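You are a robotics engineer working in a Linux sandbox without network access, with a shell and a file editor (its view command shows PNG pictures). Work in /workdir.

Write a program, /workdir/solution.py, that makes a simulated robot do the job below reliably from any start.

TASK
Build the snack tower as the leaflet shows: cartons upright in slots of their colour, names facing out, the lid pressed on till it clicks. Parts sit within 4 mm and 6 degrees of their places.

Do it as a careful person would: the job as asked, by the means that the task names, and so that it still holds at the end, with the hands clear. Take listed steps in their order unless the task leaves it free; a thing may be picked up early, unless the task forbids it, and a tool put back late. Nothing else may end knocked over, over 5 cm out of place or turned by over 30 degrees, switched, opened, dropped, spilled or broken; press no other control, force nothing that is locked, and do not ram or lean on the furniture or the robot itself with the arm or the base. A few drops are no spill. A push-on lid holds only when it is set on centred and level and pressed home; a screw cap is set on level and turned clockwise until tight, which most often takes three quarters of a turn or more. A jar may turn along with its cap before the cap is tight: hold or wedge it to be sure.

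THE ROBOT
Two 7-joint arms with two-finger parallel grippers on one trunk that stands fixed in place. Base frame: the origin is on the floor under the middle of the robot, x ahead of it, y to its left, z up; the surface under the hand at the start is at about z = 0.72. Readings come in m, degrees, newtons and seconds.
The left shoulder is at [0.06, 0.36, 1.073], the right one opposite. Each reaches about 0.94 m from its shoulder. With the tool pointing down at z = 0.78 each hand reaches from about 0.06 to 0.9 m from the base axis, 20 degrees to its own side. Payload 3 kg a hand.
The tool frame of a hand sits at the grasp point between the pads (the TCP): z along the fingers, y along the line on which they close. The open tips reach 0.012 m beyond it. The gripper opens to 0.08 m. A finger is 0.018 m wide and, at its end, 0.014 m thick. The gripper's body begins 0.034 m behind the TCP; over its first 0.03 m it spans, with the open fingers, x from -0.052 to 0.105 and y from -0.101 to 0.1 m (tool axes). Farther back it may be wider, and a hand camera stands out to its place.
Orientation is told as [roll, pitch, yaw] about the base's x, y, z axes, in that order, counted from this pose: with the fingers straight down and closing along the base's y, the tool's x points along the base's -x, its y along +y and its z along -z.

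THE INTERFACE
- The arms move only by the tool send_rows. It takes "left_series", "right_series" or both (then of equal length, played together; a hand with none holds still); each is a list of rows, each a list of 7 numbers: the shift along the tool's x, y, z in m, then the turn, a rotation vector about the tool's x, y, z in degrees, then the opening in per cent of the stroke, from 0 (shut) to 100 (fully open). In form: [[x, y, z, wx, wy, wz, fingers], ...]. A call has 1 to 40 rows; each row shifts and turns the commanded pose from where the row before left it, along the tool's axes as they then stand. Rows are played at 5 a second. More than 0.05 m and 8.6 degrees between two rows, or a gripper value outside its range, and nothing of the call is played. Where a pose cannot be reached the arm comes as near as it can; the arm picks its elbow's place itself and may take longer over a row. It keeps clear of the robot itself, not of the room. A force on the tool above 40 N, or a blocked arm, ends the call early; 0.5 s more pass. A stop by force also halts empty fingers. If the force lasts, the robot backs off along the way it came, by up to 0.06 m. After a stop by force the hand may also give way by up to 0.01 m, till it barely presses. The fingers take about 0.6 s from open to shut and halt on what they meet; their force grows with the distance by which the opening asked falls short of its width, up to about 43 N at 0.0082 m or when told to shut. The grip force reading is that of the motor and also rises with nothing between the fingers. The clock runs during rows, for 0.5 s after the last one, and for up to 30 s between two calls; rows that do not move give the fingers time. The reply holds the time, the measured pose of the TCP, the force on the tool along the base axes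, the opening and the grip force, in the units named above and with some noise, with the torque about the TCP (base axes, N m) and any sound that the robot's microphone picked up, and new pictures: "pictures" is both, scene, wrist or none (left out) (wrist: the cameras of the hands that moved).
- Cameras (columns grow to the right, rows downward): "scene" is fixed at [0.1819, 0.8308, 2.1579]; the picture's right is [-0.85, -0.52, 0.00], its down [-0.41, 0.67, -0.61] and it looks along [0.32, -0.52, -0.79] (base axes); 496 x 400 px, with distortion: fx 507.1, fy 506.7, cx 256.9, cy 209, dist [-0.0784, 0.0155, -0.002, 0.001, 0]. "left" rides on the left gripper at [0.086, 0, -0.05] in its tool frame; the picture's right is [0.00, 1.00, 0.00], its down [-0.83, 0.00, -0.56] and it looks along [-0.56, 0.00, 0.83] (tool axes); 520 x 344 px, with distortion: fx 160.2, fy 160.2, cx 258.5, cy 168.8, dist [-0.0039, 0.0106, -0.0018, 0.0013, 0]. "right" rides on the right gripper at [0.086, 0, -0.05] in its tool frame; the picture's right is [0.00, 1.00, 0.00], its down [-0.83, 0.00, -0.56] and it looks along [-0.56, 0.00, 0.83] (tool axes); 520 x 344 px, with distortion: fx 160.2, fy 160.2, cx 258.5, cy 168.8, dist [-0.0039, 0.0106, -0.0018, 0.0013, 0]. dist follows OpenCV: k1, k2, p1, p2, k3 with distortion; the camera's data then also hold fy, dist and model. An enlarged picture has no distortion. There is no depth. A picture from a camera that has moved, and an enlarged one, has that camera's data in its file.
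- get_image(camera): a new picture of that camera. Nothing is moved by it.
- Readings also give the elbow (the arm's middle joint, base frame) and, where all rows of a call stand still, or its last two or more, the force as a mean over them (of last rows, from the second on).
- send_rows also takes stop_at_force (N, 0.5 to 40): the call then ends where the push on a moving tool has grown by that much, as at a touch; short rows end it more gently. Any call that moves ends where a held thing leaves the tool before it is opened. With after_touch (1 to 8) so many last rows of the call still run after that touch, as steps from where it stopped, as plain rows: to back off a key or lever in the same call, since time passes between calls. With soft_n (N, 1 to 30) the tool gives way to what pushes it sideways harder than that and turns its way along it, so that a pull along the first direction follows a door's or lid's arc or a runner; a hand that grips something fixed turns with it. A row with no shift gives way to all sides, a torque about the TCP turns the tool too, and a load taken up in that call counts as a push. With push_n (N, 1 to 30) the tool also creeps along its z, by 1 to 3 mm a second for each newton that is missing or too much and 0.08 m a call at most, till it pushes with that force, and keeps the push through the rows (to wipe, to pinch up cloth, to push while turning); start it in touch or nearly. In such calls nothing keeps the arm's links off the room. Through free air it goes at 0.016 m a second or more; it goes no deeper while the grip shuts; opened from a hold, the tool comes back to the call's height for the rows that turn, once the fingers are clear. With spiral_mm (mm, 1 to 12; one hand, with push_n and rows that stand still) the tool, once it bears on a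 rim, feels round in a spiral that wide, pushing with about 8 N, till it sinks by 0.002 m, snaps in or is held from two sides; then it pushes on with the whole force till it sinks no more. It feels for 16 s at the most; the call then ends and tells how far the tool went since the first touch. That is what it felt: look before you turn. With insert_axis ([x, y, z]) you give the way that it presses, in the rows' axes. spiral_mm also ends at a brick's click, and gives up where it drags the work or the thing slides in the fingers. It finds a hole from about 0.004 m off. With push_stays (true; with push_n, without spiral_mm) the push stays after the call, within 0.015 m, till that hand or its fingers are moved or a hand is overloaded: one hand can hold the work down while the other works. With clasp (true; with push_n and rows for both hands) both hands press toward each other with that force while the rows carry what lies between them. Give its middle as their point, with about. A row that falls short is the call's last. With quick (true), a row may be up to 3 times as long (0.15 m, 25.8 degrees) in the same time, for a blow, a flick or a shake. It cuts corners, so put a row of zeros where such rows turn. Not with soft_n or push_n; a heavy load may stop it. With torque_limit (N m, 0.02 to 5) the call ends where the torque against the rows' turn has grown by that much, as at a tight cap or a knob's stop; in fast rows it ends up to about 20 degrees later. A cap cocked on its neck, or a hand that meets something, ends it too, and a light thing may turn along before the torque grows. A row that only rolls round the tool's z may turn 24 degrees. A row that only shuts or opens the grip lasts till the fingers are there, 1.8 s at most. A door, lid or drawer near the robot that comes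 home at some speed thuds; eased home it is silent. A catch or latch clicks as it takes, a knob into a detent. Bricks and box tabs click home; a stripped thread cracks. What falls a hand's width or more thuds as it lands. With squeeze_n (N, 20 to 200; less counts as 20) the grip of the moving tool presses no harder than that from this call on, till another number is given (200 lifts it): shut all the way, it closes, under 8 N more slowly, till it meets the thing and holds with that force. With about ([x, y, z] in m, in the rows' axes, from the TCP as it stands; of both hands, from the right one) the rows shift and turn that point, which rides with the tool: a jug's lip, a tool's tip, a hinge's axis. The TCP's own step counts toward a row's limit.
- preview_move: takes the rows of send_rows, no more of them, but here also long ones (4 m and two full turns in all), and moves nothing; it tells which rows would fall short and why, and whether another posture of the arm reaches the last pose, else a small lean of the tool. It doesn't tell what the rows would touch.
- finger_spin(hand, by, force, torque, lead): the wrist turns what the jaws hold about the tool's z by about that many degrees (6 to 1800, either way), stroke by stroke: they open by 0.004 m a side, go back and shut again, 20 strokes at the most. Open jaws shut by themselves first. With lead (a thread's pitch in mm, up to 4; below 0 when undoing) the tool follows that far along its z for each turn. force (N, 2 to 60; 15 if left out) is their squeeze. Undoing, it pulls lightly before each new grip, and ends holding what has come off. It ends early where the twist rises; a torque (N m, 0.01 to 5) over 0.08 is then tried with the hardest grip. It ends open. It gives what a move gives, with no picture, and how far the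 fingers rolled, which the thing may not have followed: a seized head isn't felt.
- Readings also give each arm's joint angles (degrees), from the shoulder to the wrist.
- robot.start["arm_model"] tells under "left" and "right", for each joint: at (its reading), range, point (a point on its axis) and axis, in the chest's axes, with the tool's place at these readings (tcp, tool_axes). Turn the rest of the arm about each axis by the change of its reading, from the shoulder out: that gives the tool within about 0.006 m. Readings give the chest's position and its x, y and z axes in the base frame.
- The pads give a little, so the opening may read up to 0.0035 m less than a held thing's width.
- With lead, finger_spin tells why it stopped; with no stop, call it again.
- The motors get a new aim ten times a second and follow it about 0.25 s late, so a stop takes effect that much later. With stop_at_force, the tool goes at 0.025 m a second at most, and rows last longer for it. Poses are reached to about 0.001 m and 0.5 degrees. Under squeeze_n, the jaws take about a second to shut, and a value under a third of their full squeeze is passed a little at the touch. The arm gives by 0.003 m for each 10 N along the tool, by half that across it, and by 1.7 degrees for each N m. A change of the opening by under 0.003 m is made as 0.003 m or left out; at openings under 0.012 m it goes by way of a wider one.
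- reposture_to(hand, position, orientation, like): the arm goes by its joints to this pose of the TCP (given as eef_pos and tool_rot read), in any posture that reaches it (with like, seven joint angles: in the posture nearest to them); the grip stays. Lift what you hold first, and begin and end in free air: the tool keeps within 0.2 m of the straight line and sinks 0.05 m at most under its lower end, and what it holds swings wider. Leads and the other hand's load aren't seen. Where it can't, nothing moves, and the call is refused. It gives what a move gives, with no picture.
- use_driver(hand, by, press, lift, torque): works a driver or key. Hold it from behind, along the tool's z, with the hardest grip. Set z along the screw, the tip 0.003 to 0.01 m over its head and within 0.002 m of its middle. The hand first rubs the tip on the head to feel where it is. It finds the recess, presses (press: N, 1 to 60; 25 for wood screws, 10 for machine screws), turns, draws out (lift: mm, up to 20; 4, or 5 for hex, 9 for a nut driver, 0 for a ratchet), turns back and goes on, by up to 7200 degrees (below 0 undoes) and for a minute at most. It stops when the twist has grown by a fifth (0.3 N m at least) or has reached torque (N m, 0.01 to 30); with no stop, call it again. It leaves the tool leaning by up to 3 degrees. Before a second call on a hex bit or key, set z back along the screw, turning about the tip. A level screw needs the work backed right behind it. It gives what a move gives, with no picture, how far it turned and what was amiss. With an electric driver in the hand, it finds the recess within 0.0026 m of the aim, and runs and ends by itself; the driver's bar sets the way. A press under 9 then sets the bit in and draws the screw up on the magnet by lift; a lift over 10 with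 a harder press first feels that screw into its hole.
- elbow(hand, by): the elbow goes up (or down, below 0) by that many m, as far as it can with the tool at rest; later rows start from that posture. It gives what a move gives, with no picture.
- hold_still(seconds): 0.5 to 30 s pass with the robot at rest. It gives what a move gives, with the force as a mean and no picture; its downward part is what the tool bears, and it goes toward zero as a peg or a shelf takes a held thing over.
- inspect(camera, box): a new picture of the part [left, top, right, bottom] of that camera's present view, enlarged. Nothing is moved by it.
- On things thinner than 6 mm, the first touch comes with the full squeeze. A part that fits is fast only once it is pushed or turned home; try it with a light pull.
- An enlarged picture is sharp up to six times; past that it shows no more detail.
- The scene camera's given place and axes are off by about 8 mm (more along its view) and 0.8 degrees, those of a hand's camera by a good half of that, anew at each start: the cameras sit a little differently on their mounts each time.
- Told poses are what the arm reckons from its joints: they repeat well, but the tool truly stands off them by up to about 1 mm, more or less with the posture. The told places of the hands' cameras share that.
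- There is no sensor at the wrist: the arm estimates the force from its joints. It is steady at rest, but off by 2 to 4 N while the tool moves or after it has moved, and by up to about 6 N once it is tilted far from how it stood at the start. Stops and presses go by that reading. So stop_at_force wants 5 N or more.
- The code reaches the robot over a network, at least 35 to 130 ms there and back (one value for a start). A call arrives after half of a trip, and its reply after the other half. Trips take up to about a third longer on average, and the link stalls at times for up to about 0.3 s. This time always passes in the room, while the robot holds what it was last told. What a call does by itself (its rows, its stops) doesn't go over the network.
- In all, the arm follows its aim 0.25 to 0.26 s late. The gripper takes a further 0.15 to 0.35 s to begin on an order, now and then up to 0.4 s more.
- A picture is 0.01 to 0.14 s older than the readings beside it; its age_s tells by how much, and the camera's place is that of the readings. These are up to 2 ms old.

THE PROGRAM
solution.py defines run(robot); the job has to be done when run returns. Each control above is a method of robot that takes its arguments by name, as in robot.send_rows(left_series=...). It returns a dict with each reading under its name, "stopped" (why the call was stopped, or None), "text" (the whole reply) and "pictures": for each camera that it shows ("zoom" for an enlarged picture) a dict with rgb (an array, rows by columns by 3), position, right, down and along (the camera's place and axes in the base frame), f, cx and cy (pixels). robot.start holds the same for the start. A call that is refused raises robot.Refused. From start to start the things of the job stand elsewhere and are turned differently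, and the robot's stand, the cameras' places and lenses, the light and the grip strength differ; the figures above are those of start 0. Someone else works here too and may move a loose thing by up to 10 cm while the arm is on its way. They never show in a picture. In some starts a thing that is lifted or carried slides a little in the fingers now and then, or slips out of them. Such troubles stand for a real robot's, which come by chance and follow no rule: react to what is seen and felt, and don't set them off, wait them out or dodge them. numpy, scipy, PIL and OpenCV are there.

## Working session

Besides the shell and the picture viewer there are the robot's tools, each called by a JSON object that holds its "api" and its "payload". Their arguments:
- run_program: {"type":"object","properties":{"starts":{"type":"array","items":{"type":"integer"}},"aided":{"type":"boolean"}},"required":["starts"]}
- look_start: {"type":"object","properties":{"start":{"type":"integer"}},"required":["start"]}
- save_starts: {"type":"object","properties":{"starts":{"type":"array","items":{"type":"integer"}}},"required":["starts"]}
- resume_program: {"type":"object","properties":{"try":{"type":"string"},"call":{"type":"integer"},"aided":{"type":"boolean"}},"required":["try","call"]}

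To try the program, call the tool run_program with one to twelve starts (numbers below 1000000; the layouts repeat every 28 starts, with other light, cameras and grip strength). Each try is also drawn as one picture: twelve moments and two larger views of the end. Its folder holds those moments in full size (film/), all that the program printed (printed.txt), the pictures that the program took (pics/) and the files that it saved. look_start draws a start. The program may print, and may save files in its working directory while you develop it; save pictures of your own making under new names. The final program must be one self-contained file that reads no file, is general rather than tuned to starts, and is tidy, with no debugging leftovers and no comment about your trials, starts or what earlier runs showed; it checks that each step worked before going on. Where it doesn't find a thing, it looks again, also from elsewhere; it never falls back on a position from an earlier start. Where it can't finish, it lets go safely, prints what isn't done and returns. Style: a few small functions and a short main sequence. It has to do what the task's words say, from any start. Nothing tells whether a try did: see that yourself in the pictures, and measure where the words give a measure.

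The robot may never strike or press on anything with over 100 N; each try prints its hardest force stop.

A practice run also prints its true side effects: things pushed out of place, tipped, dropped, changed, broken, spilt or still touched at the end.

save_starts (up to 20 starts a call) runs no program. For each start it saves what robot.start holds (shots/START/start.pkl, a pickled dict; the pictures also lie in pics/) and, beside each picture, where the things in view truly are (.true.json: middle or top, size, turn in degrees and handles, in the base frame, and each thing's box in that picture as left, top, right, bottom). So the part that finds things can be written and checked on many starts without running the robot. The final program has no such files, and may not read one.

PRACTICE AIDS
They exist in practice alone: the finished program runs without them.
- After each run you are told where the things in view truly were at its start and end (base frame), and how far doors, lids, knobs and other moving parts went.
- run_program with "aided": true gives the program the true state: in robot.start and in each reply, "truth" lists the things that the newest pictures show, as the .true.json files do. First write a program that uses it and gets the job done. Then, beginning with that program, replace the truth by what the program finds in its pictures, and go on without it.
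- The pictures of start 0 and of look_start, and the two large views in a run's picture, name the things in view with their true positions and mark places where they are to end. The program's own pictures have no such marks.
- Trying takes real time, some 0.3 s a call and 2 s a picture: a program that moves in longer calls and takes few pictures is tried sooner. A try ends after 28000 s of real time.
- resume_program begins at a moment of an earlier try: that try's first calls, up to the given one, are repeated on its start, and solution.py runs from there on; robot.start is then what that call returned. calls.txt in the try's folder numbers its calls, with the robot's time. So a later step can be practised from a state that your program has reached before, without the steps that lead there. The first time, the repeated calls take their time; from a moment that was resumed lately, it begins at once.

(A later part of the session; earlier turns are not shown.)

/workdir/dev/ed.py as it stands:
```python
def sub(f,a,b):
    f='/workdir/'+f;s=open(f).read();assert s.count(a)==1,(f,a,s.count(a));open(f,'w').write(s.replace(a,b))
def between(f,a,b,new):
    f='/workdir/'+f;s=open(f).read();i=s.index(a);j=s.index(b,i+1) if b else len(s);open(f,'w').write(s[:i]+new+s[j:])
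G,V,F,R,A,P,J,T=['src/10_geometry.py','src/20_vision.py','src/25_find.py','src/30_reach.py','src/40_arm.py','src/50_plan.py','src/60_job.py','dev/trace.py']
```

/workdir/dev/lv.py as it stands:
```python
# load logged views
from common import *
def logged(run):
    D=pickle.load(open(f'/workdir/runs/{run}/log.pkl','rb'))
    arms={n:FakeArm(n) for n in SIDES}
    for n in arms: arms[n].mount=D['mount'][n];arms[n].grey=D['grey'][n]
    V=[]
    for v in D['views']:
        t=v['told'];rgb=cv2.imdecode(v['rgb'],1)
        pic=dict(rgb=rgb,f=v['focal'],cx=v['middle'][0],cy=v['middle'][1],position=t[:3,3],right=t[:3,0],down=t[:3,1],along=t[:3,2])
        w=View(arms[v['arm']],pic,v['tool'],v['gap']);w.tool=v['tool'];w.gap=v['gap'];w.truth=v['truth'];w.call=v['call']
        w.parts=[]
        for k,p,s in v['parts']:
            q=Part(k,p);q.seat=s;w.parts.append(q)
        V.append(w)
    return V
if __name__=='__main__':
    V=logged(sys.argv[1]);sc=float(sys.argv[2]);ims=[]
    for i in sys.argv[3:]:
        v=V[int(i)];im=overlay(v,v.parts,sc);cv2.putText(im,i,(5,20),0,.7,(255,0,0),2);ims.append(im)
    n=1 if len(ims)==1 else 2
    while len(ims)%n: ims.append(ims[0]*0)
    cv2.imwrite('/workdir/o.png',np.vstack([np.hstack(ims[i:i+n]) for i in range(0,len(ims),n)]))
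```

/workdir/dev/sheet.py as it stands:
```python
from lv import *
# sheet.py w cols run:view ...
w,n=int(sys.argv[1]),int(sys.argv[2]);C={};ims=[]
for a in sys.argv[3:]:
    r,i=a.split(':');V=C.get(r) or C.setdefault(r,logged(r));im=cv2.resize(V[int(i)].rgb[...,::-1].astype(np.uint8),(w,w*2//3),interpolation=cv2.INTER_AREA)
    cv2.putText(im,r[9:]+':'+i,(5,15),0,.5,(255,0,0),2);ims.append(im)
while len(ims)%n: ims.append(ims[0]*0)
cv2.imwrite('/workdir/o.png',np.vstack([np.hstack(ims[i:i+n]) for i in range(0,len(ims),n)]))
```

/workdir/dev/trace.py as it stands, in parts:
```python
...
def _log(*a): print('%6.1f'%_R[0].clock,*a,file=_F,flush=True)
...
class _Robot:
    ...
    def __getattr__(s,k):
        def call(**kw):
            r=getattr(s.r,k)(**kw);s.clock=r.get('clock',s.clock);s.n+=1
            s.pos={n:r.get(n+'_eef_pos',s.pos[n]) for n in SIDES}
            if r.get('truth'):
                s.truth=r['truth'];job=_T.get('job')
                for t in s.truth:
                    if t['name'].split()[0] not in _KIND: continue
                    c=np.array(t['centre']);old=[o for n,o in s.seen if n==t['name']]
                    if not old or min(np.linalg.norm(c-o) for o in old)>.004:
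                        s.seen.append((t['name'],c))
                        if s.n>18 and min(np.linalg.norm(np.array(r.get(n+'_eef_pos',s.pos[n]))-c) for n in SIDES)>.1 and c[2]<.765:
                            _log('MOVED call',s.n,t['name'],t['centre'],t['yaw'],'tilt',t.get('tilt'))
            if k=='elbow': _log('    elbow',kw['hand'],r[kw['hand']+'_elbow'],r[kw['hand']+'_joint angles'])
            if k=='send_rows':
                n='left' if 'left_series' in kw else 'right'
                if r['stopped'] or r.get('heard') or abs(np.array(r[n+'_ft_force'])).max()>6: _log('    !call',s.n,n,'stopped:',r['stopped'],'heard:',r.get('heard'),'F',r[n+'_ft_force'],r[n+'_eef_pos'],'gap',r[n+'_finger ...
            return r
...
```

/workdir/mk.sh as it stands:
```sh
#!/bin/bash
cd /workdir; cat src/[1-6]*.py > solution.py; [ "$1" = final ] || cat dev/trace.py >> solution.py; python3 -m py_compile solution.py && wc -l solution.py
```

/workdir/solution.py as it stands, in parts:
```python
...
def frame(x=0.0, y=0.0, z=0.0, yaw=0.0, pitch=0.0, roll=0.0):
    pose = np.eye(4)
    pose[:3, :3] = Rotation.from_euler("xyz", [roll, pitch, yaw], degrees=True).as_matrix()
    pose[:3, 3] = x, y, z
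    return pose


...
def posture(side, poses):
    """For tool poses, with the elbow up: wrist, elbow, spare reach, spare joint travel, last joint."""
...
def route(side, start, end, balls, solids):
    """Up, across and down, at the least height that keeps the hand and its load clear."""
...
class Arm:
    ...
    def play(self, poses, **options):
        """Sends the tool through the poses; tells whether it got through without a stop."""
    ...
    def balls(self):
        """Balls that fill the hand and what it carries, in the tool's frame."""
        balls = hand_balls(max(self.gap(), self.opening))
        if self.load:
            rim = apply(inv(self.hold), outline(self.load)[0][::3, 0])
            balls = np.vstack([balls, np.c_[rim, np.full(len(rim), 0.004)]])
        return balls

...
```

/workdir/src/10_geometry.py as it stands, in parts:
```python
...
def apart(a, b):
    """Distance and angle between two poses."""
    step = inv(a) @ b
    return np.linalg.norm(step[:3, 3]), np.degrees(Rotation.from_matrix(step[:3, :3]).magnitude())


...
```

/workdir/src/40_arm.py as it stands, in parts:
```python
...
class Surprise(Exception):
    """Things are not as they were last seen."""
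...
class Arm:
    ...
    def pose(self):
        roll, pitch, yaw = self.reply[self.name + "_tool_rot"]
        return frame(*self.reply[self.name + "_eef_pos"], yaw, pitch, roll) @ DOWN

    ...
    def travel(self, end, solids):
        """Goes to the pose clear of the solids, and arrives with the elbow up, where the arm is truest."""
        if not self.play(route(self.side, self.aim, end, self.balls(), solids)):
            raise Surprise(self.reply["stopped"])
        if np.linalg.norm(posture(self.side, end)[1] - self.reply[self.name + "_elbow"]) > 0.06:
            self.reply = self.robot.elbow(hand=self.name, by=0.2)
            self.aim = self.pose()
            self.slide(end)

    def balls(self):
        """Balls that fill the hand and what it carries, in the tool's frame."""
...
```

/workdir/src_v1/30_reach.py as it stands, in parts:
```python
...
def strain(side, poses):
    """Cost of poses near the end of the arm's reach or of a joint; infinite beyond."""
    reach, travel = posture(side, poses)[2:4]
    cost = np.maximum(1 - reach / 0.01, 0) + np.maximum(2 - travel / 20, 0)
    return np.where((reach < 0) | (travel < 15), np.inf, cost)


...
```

View /workdir/o.png

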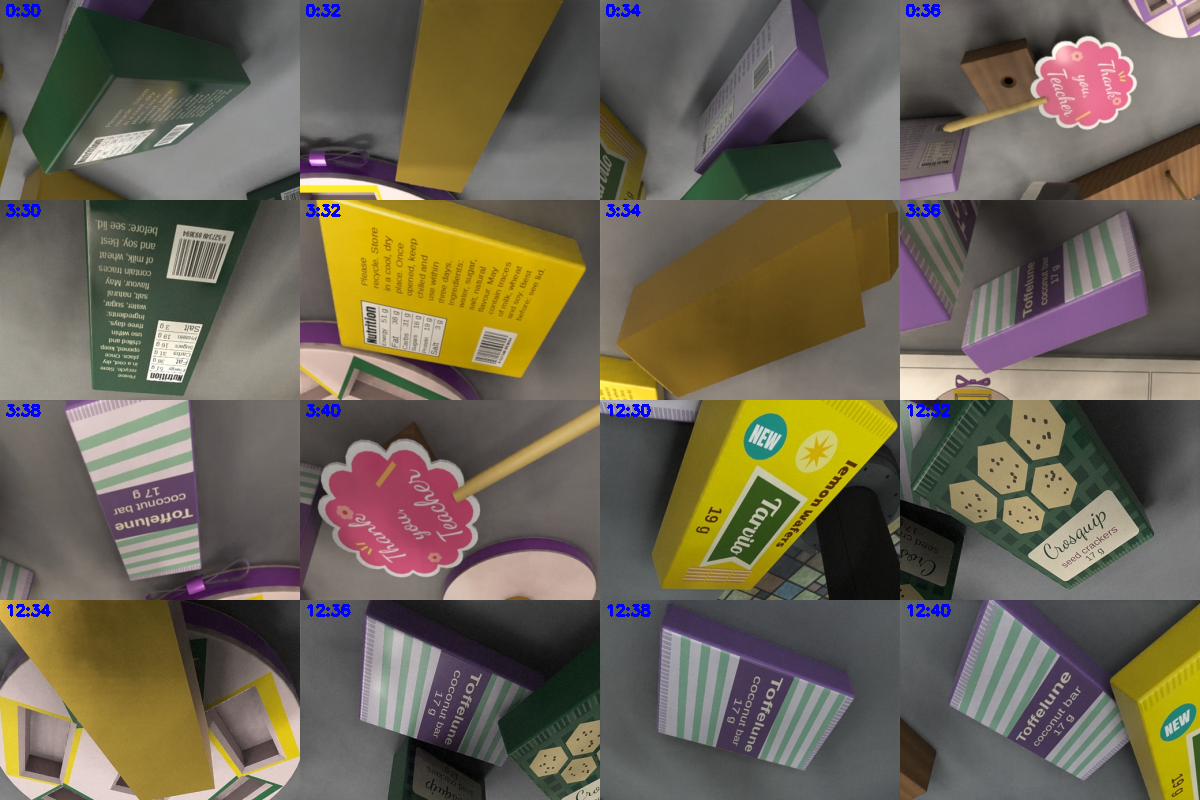

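```bash
cd /workdir; sed -n '60,90p' runs/022_start10/calls.txt | cut -c1-230; grep "view 1[4-9]" runs/022_start10/log.txt | cut -c1-150; cd dev; python3 sheet.py 400 3 022_start10:{17,18,19}
```

```text
60 141.4 s send_rows
61 143.3 s send_rows
62 145.9 s send_rows
63 149.2 s elbow
64 150.0 s send_rows
65 153.0 s send_rows
66 153.9 s elbow
67 154.7 s send_rows
68 154.8 s inspect
69 155.6 s send_rows
70 156.4 s send_rows
71 157.2 s send_rows
72 158.0 s send_rows
73 159.4 s send_rows
74 160.7 s send_rows
75 162.0 s send_rows
76 165.4 s send_rows
77 166.7 s send_rows
78 168.4 s elbow
79 169.2 s send_rows
80 169.3 s inspect
81 170.1 s send_rows
82 171.1 s send_rows
83 171.9 s send_rows
84 173.1 s send_rows
85 174.4 s send_rows
86 175.8 s elbow
87 176.6 s send_rows
88 176.7 s inspect
89 177.5 s send_rows
90 178.6 s elbow
  86.0   view 14 call 33 left (0.5065 -0.2929 0.8240 y-129.4 t10.0) gap 0.0271 elb 53 aimerr [-0.3 0.1 0.1 | -0.1 -0.0 0.1]
 103.3   view 15 call 44 left (0.5975 -0.0879 0.8237 y157.1 t10.2) gap 0.0271 elb 48 aimerr [0.1 0.2 0.2 | 0.1 -0.2 -0.0]
 130.6   view 16 call 54 right (0.5797 0.1392 0.8403 y39.1 t0.2) gap 0.063 elb 35 aimerr [-0.2 0.3 0.5 | -0.0 -0.1 -0.1]
 154.7   view 17 call 68 left (0.4775 0.2114 1.1091 y-47.1 t0.1) gap 0.0306 elb 5 aimerr [-0.0 0.0 0.0 | -0.0 -0.0 -0.0]
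 169.2   view 18 call 80 right (0.5710 0.0723 1.1102 y34.5 t20.1) gap 0.0471 elb 22 aimerr [-0.0 -0.0 0.0 | -0.0 -0.0 -0.0]
 176.6   view 19 call 88 right (0.5747 0.0687 1.1032 y36.0 t20.7) gap 0.0131 elb 35 aimerr [0.0 -0.0 -0.0 | 0.0 0.0 0.0]
```

View /workdir/o.png

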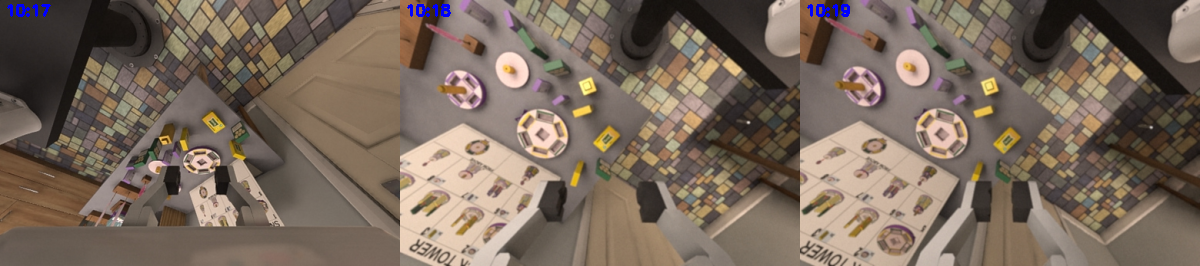

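```bash
cd /workdir; ./mk.sh final; cat >> solution.py <<'EOF'

def run(robot):
    arm=Arm(robot,'right');print(robot.start['right_joint angles'],robot.start['right_elbow'],robot.start['right_eef_pos'],robot.start['right_tool_rot'])
    R=route(-1,arm.aim,arm.home,arm.balls(),[(frame(), (4, 4, 0, 0.72))]);print(len(R),[p[:3,3].round(2).tolist() for p in R[::5]])
    print(posture(-1,np.array(R[::5]))[1].round(2).tolist(),posture(-1,np.array(R[::5]))[4].round())
    arm.play(R);print(arm.reply['text'][:1500])
    r=robot.reposture_to(hand='right',position=[.45,-.52,1.11],orientation=[0,0,0],like=[5.8,1.3,4.8,128.3,-0.2,50.4,10.7]);print(r['text'][:900])
EOF
```

```text
1278 solution.py
```

{"api": "resume_program", "payload": {"try": "022_start10", "call": 61}}

```text
start 10: the program ran to its end; ended at 151 s after 2 calls; force stops 0; side effects: none; picture: runs/023_start10/film.png
truly, at the start (base frame, m): large round tier middle [0.752, -0.079, 0.731], turned -9.0 degrees; yellow wafer carton middle [0.587, 0.007, 0.764], turned 144.0 degrees; green cracker carton middle [0.722, 0.179, 0.764], turned -90.0 degrees; yellow wafer carton middle [0.791, 0.112, 0.764], turned -163.0 degrees; green cracker carton middle [0.516, -0.212, 0.764], turned -112.0 degrees; yellow wafer carton middle [0.58, 0.139, 0.764], turned -52.0 degrees; green cracker carton middle [0.529, -0.124, 0.764], turned 140.0 degrees; gold square column middle [0.52, -0.018, 0.771], turned 146.0 degrees; small round tier middle [0.773, -0.368, 0.762], turned -16.0 degrees; purple sweet carton middle [0.603, -0.145, 0.755], turned -1.0 degrees; purple sweet carton middle [0.598, -0.087, 0.755], turned 157.0 degrees; purple sweet carton middle [0.507, -0.292, 0.755],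 turned -131.0 degrees; purple sweet carton middle [0.533, -0.395, 0.755], turned -10.0 degrees; pink thank-you topper middle [0.626, -0.395, 0.78], turned -90.0 degrees; round lid with gold knob middle [0.622, -0.263, 0.738], turned -89.0 degrees; banknote on a skewer middle [0.602, -0.55, 0.849], turned -90.0 degrees
truly, at the end (base frame, m): large round tier middle [0.752, -0.079, 0.731], turned -9.0 degrees; yellow wafer carton middle [0.587, 0.007, 0.764], turned 144.0 degrees; green cracker carton middle [0.722, 0.179, 0.764], turned -90.0 degrees; yellow wafer carton middle [0.791, 0.112, 0.764], turned -163.0 degrees; green cracker carton middle [0.516, -0.212, 0.764], turned -112.0 degrees; yellow wafer carton middle [0.632, 0.129, 0.73], turned -97.0 degrees; green cracker carton middle [0.529, -0.124, 0.764], turned 140.0 degrees; gold square column middle [0.52, -0.018, 0.771], turned 146.0 degrees; small round tier middle [0.773, -0.368, 0.762], turned -16.0 degrees; purple sweet carton middle [0.603, -0.145, 0.755], turned -1.0 degrees; purple sweet carton middle [0.604, -0.071, 0.755], turned 157.0 degrees; purple sweet carton middle [0.499, -0.286, 0.755], turned -131.0 degrees; purple sweet carton middle [0.533, -0.395, 0.755], turned -10.0 degrees; pink thank-you topper middle [0.626, -0.395, 0.78], turned -90.0 degrees; round lid with gold knob middle [0.622, -0.263, 0.738], turned -89.0 degrees; banknote on a skewer middle [0.542, -0.595, 0.849], turned -90.0 degrees
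[39.1, 70.3, 16.1, 24.2, -12.1, 107.9, 8.0] [0.2971, -0.138, 1.105] [0.5798, 0.137, 0.935] [0.1, 21.8, 38.0]
31 [[0.57, 0.13, 0.96], [0.54, 0.1, 1.11], [0.56, 0.02, 1.11], [0.53, -0.12, 1.11], [0.5, -0.26, 1.11], [0.47, -0.41, 1.11], [0.45, -0.52, 1.11]]
[[0.29, -0.15, 1.17], [0.27, -0.17, 1.24], [0.23, -0.23, 1.32], [0.15, -0.31, 1.38], [0.07, -0.36, 1.4], [0.01, -0.36, 1.4], [0.01, -0.34, 1.4]] [50. 51. 51. 50. 45. 34. 23.]
clock: 150.2
left_eef_pos: [0.4502, 0.5203, 1.1085]
left_tool_rot: [0.0, -0.1, 0.0]
left_ft_force: [-1.7, -0.1, -1.4]
left_ft_torque: [-0.07, -0.12, -0.22]
left_finger_gap: 0.0596
left_grasp_force: 0.0
left_joint angles: [-5.7, -24.5, -15.0, 137.5, -6.7, 66.3, -16.6]
left_elbow: [-0.0, 0.3749, 1.3941]
right_eef_pos: [0.4551, -0.5181, 1.1133]
right_tool_rot: [-0.4, 0.0, 0.3]
right_ft_force: [-0.6, 1.3, -0.3]
right_ft_torque: [-0.07, -0.1, -0.1]
right_finger_gap: 0.06
right_grasp_force: 0.1
right_joint angles: [1.8, -24.9, -20.9, 136.2, -9.8, 67.4, -13.9]
right_elbow: [-0.0021, -0.3911, 1.3921]
right joints allow a turn about the tool's z of: [140.0, -240.0]
chest position: [-0.0, -0.0001, 1.0729]
chest axes: [[1.0, -0.0001, -0.0001], [0.0001, 1.0, 0.0], [0.0001, 0.0, 1.0]]
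clock: 151.0
left_eef_pos: [0.45, 0.5206, 1.1085]
left_tool_rot: [0.0, -0.1, 0.1]
left_ft_force: [-1.7, -0.1, -0.9]
left_ft_torque: [-0.05, -0.13, -0.24]
left_finger_gap: 0.0596
left_grasp_force: 0.0
left_joint angles: [-5.7, -24.5, -15.0, 137.4, -6.7, 66.3, -16.6]
left_elbow: [-0.0, 0.3749, 1.3941]
right_eef_pos: [0.4497, -0.5198, 1.1103]
right_tool_rot: [0.1, 0.1, 0.3]
right_ft_force: [-0.3, 0.8, -0.5]
right_ft_torque: [-0.04, -0.09, -0.11]
right_finger_gap: 0.06
right_grasp_force: 0.0
right_joint angles: [1.5, -25.5, -21.3, 137.1, -9.7, 67.3, -14.3]
right_elbow: [-0.0061, -0.3919, 1.3909]
chest position: [-0.0001, 0.0, 1.0729]
chest axes: [[1.0, 0.0, 0.0001], [0.0, 1.0, -0.0001], [-0.0001, 0.0001, 1.0]]
```

```bash
cd /workdir; ./mk.sh final; cat >> solution.py <<'EOF'

def run(robot):
    show=lambda r:print([l for l in r['text'].split('\n') if not l.startswith(('left_','chest','right_f','right_g'))],[k for k in r if not k.startswith(('left_','right_','chest'))],r['stopped'])
    show(robot.start)
    arm=Arm(robot,'right')
    R=route(-1,arm.aim,arm.home,arm.balls(),[(frame(), (4, 4, 0, 0.72))]);print(len(R),[p[:3,3].round(3).tolist() for p in R[:5]])
    arm.play(R);show(arm.reply)
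EOF
```

```text
1278 solution.py
```

{"api": "resume_program", "payload": {"try": "022_start10", "call": 62}}

```text
start 10: the program ran to its end; ended at 153 s after 1 calls; force stops 0; side effects: none; picture: runs/024_start10/film.png
truly, at the start (base frame, m): large round tier middle [0.752, -0.079, 0.731], turned -9.0 degrees; yellow wafer carton middle [0.587, 0.007, 0.764], turned 144.0 degrees; green cracker carton middle [0.722, 0.179, 0.764], turned -90.0 degrees; yellow wafer carton middle [0.791, 0.112, 0.764], turned -163.0 degrees; green cracker carton middle [0.516, -0.212, 0.764], turned -112.0 degrees; yellow wafer carton middle [0.58, 0.139, 0.764], turned -52.0 degrees; green cracker carton middle [0.529, -0.124, 0.764], turned 140.0 degrees; gold square column middle [0.52, -0.018, 0.771], turned 146.0 degrees; small round tier middle [0.773, -0.368, 0.762], turned -16.0 degrees; purple sweet carton middle [0.603, -0.145, 0.755], turned -1.0 degrees; purple sweet carton middle [0.598, -0.087, 0.755], turned 157.0 degrees; purple sweet carton middle [0.507, -0.292, 0.755], turned -131.0 degrees; purple sweet carton middle [0.533, -0.395, 0.755], turned -10.0 degrees; pink thank-you topper middle [0.626, -0.395, 0.78], turned -90.0 degrees; round lid with gold knob middle [0.622, -0.263, 0.738], turned -89.0 degrees; banknote on a skewer middle [0.602, -0.55, 0.849], turned -90.0 degrees
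truly, at the end (base frame, m): large round tier middle [0.752, -0.079, 0.731], turned -9.0 degrees; yellow wafer carton middle [0.587, 0.007, 0.764], turned 144.0 degrees; green cracker carton middle [0.722, 0.179, 0.764], turned -90.0 degrees; yellow wafer carton middle [0.791, 0.112, 0.764], turned -163.0 degrees; green cracker carton middle [0.516, -0.212, 0.764], turned -112.0 degrees; yellow wafer carton middle [0.632, 0.129, 0.73], turned -97.0 degrees; green cracker carton middle [0.529, -0.124, 0.764], turned 140.0 degrees; gold square column middle [0.52, -0.018, 0.771], turned 146.0 degrees; small round tier middle [0.773, -0.368, 0.762], turned -16.0 degrees; purple sweet carton middle [0.603, -0.145, 0.755], turned -1.0 degrees; purple sweet carton middle [0.604, -0.071, 0.755], turned 157.0 degrees; purple sweet carton middle [0.499, -0.286, 0.755], turned -131.0 degrees; purple sweet carton middle [0.533, -0.395, 0.755], turned -10.0 degrees; pink thank-you topper middle [0.626, -0.395, 0.78], turned -90.0 degrees; round lid with gold knob middle [0.622, -0.263, 0.738], turned -89.0 degrees; banknote on a skewer middle [0.542, -0.595, 0.849], turned -90.0 degrees
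['clock: 151.5', 'right_eef_pos: [0.4548, -0.5185, 1.1132]', 'right_tool_rot: [-0.2, 0.0, 0.2]', 'right_joint angles: [10.4, -26.6, -28.5, 136.0, -13.5, 68.2, -10.7]', 'right_elbow: [-0.0079, -0.413, 1.388]', "right joints allow a turn about the tool's z of: [140.0, -240.0]"] ['stopped', 'text', 'clock', "right joints allow a turn about the tool's z of", 'pictures', 'arm_model'] None
4 [[0.45, -0.52, 1.113], [0.45, -0.52, 1.113], [0.45, -0.52, 1.11], [0.45, -0.52, 1.11]]
['clock: 152.9', 'right_eef_pos: [0.4508, -0.5196, 1.1098]', 'right_tool_rot: [-0.3, 0.1, 0.3]', 'right_joint angles: [10.0, -27.1, -28.5, 136.9, -13.9, 67.9, -10.7]', 'right_elbow: [-0.0111, -0.4131, 1.3871]', "right joints allow a turn about the tool's z of: [140.0, -240.0]"] ['stopped', 'text', 'clock', "right joints allow a turn about the tool's z of", 'pictures'] None
```

```bash
cd /workdir; awk '$1>140' runs/022_start10/log.txt | grep "elbow\|view" | cut -c1-140 | head -24; ls runs/022_start10/film runs/022_start10/pics | head -30 | tr '\n' ' '; head -3 runs/022_start10/calls.txt
```

```text
 149.2     elbow right [0.2459, -0.143, 1.2308] [37.2, 70.5, 133.0, 6.3, -129.6, 133.6, 8.6]
 153.9     elbow left [0.0309, 0.3651, 1.3979] [16.7, -19.7, 2.6, 133.9, 1.0, 65.9, -28.4]
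 154.7   view 17 call 68 left (0.4775 0.2114 1.1091 y-47.1 t0.1) gap 0.0306 elb 5 aimerr [-0.0 0.0 0.0 | -0.0 -0.0 -0.0]
 168.4     elbow right [0.2589, -0.1691, 1.2481] [38.9, 71.4, 163.3, 6.3, -161.6, 134.5, 6.9]
 169.2   view 18 call 80 right (0.5710 0.0723 1.1102 y34.5 t20.1) gap 0.0471 elb 22 aimerr [-0.0 -0.0 0.0 | -0.0 -0.0 -0.0]
 175.8     elbow right [0.255, -0.158, 1.24] [37.9, 71.9, 151.6, 6.3, -149.7, 134.1, 6.1]
 176.6   view 19 call 88 right (0.5747 0.0687 1.1032 y36.0 t20.7) gap 0.0131 elb 35 aimerr [0.0 -0.0 -0.0 | 0.0 0.0 0.0]
 178.6     elbow right [0.256, -0.1589, 1.2399] [37.5, 71.9, 151.2, 6.3, -149.4, 134.2, 4.8]
 179.4   view 20 call 92 right (0.5774 0.0646 1.1030 y36.4 t20.7) gap 0.0131 elb 37 aimerr [0.0 0.0 0.0 | -0.0 0.0 0.0]
 181.4     elbow right [0.2561, -0.1569, 1.2369] [36.9, 71.9, 147.5, 6.4, -145.6, 134.2, 4.1]
 189.5     elbow right [0.2579, -0.158, 1.236] [36.3, 72.0, 146.8, 6.3, -145.1, 134.6, 2.7]
 190.2   view 21 call 104 right (0.5836 0.0543 1.1008 y37.5 t21.2) gap 0.0796 elb 37 aimerr [-0.0 0.0 0.0 | 0.0 -0.0 0.0]
 192.2     elbow right [0.2601, -0.161, 1.2379] [36.2, 72.1, 149.2, 6.4, -147.4, 134.6, 3.0]
 193.0   view 22 call 108 right (0.5857 0.0535 1.1011 y37.1 t21.2) gap 0.0796 elb 32 aimerr [-0.0 -0.0 0.0 | 0.0 0.0 -0.0]
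 196.0     elbow right [0.2619, -0.1581, 1.231] [34.1, 71.7, 138.6, 6.6, -137.2, 132.7, -8.7]
 197.0   view 23 call 112 right (0.6131 0.0355 1.0988 y54.3 t18.5) gap 0.0796 elb 59 aimerr [0.0 0.0 0.0 | -0.0 0.0 -0.0]
 199.7     elbow right [0.2641, -0.149, 1.2151] [31.8, 70.9, 119.6, 5.8, -118.5, 130.1, -21.1]
 200.5   view 24 call 116 right (0.6266 0.0199 1.0991 y61.3 t18.2) gap 0.0796 elb 69 aimerr [-0.0 0.0 0.0 | 0.0 -0.0 -0.0]
 203.6     elbow right [0.2728, -0.18, 1.2421] [32.0, 71.5, 151.4, 6.4, -151.6, 132.2, -26.0]
 207.8   view 25 call 121 left (0.5210 0.2797 1.0387 y-0.1 t0.1) gap 0.0796 elb 5 aimerr [-0.8 -0.2 1.0 | -0.0 0.1 0.1]
 211.0     elbow left [0.138, 0.3299, 1.3889] [10.2, 0.2, 11.0, 124.1, 1.1, 54.1, 19.5]
 211.8   view 26 call 125 left (0.5635 0.1621 1.0363 y-1.1 t1.8) gap 0.0796 elb 0 aimerr [-0.0 0.0 0.0 | 0.0 -0.0 0.0]
 216.7     elbow left [0.255, 0.53, 1.272] [-59.5, 53.0, 97.4, 118.6, -54.4, 77.1, 53.2]
 217.5   view 27 call 129 left (0.5684 0.1606 1.0391 y-4.8 t1.7) gap 0.0796 elb 259 aimerr [0.0 0.0 -0.0 | -0.0 0.0 -0.0]
runs/022_start10/film: 00_0s.png 01_24s.png 02_35s.png 03_62s.png 04_86s.png 05_97s.png 06_115s.png 07_131s.png 08_154s.png 09_184s.png 10_204s.png 11_238s.png  runs/022_start10/pics: 000_left.json 000_left.png 000_right.json 000_right.png 000_scene.json 000_scene.png 004_zoom.json 004_zoom.png 006_zoom.json 006_zoom.png 009_zoom.json 009_zoom.png 011_zoom.json 011_zoom.png 015_zoom.json 1 3.6 s send_rows
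2 6.4 s send_rows
3 6.5 s inspect
```

```bash
cd /workdir && cat > /tmp/e6.py <<'EOF'
exec(open('/workdir/dev/ed.py').read())
sub(A,'''        if not self.play(route(self.side, self.aim, end, self.balls(), solids)):
            raise Surprise(self.reply["stopped"])
''','''        if not self.play(route(self.side, self.aim, end, self.balls(), solids)):
            raise Surprise(self.reply["stopped"])
        if apart(self.aim, end)[0] > 0.025:
            self.reply = self.robot.reposture_to(hand=self.name, position=self.home[:3, 3].tolist(), orientation=[0, 0, 0],
                                                 like=list(self.robot.start[self.name + "_joint angles"]))
            self.aim = self.pose()
            raise Surprise(f"the {self.name} arm fell short")
''')
sub(R,'''    reach, travel = posture(side, poses)[2:4]
    cost = np.maximum(1 - reach / 0.01, 0) + np.maximum(2 - travel / 20, 0)
''','''    wrist, _, reach, travel, _ = posture(side, poses)
    cost = np.maximum(1 - reach / 0.01, 0) + np.maximum(2 - travel / 20, 0) + np.maximum(-3 * side * wrist[..., 1], 0)
''')
sub(R,'"""Cost of poses near the end of the arm\'s reach or of a joint; infinite beyond."""','"""Cost of poses across the body, or near the end of the arm\'s reach or of a joint; infinite beyond."""')
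sub(T,"            if k=='send_rows':\n","            if k=='reposture_to': _log('REPOSTURE',kw['hand'],r['stopped'])\n            if k=='send_rows':\n")
sub(T,"                if r['stopped'] or","                if r[n+'_joint angles'][3]<34: _log('    STRETCHED',n,r[n+'_joint angles'])\n                if r['stopped'] or")
sub(T,"if s.n>18 and min(","if s.n>18 and c[2]<.79 and min(")
sub(T,">.1 and c[2]<.765:",">.1 and (c[2]<.765 or t.get('tilt')):")
EOF
python3 /tmp/e6.py; ./mk.sh
```

```text
1366 solution.py
```

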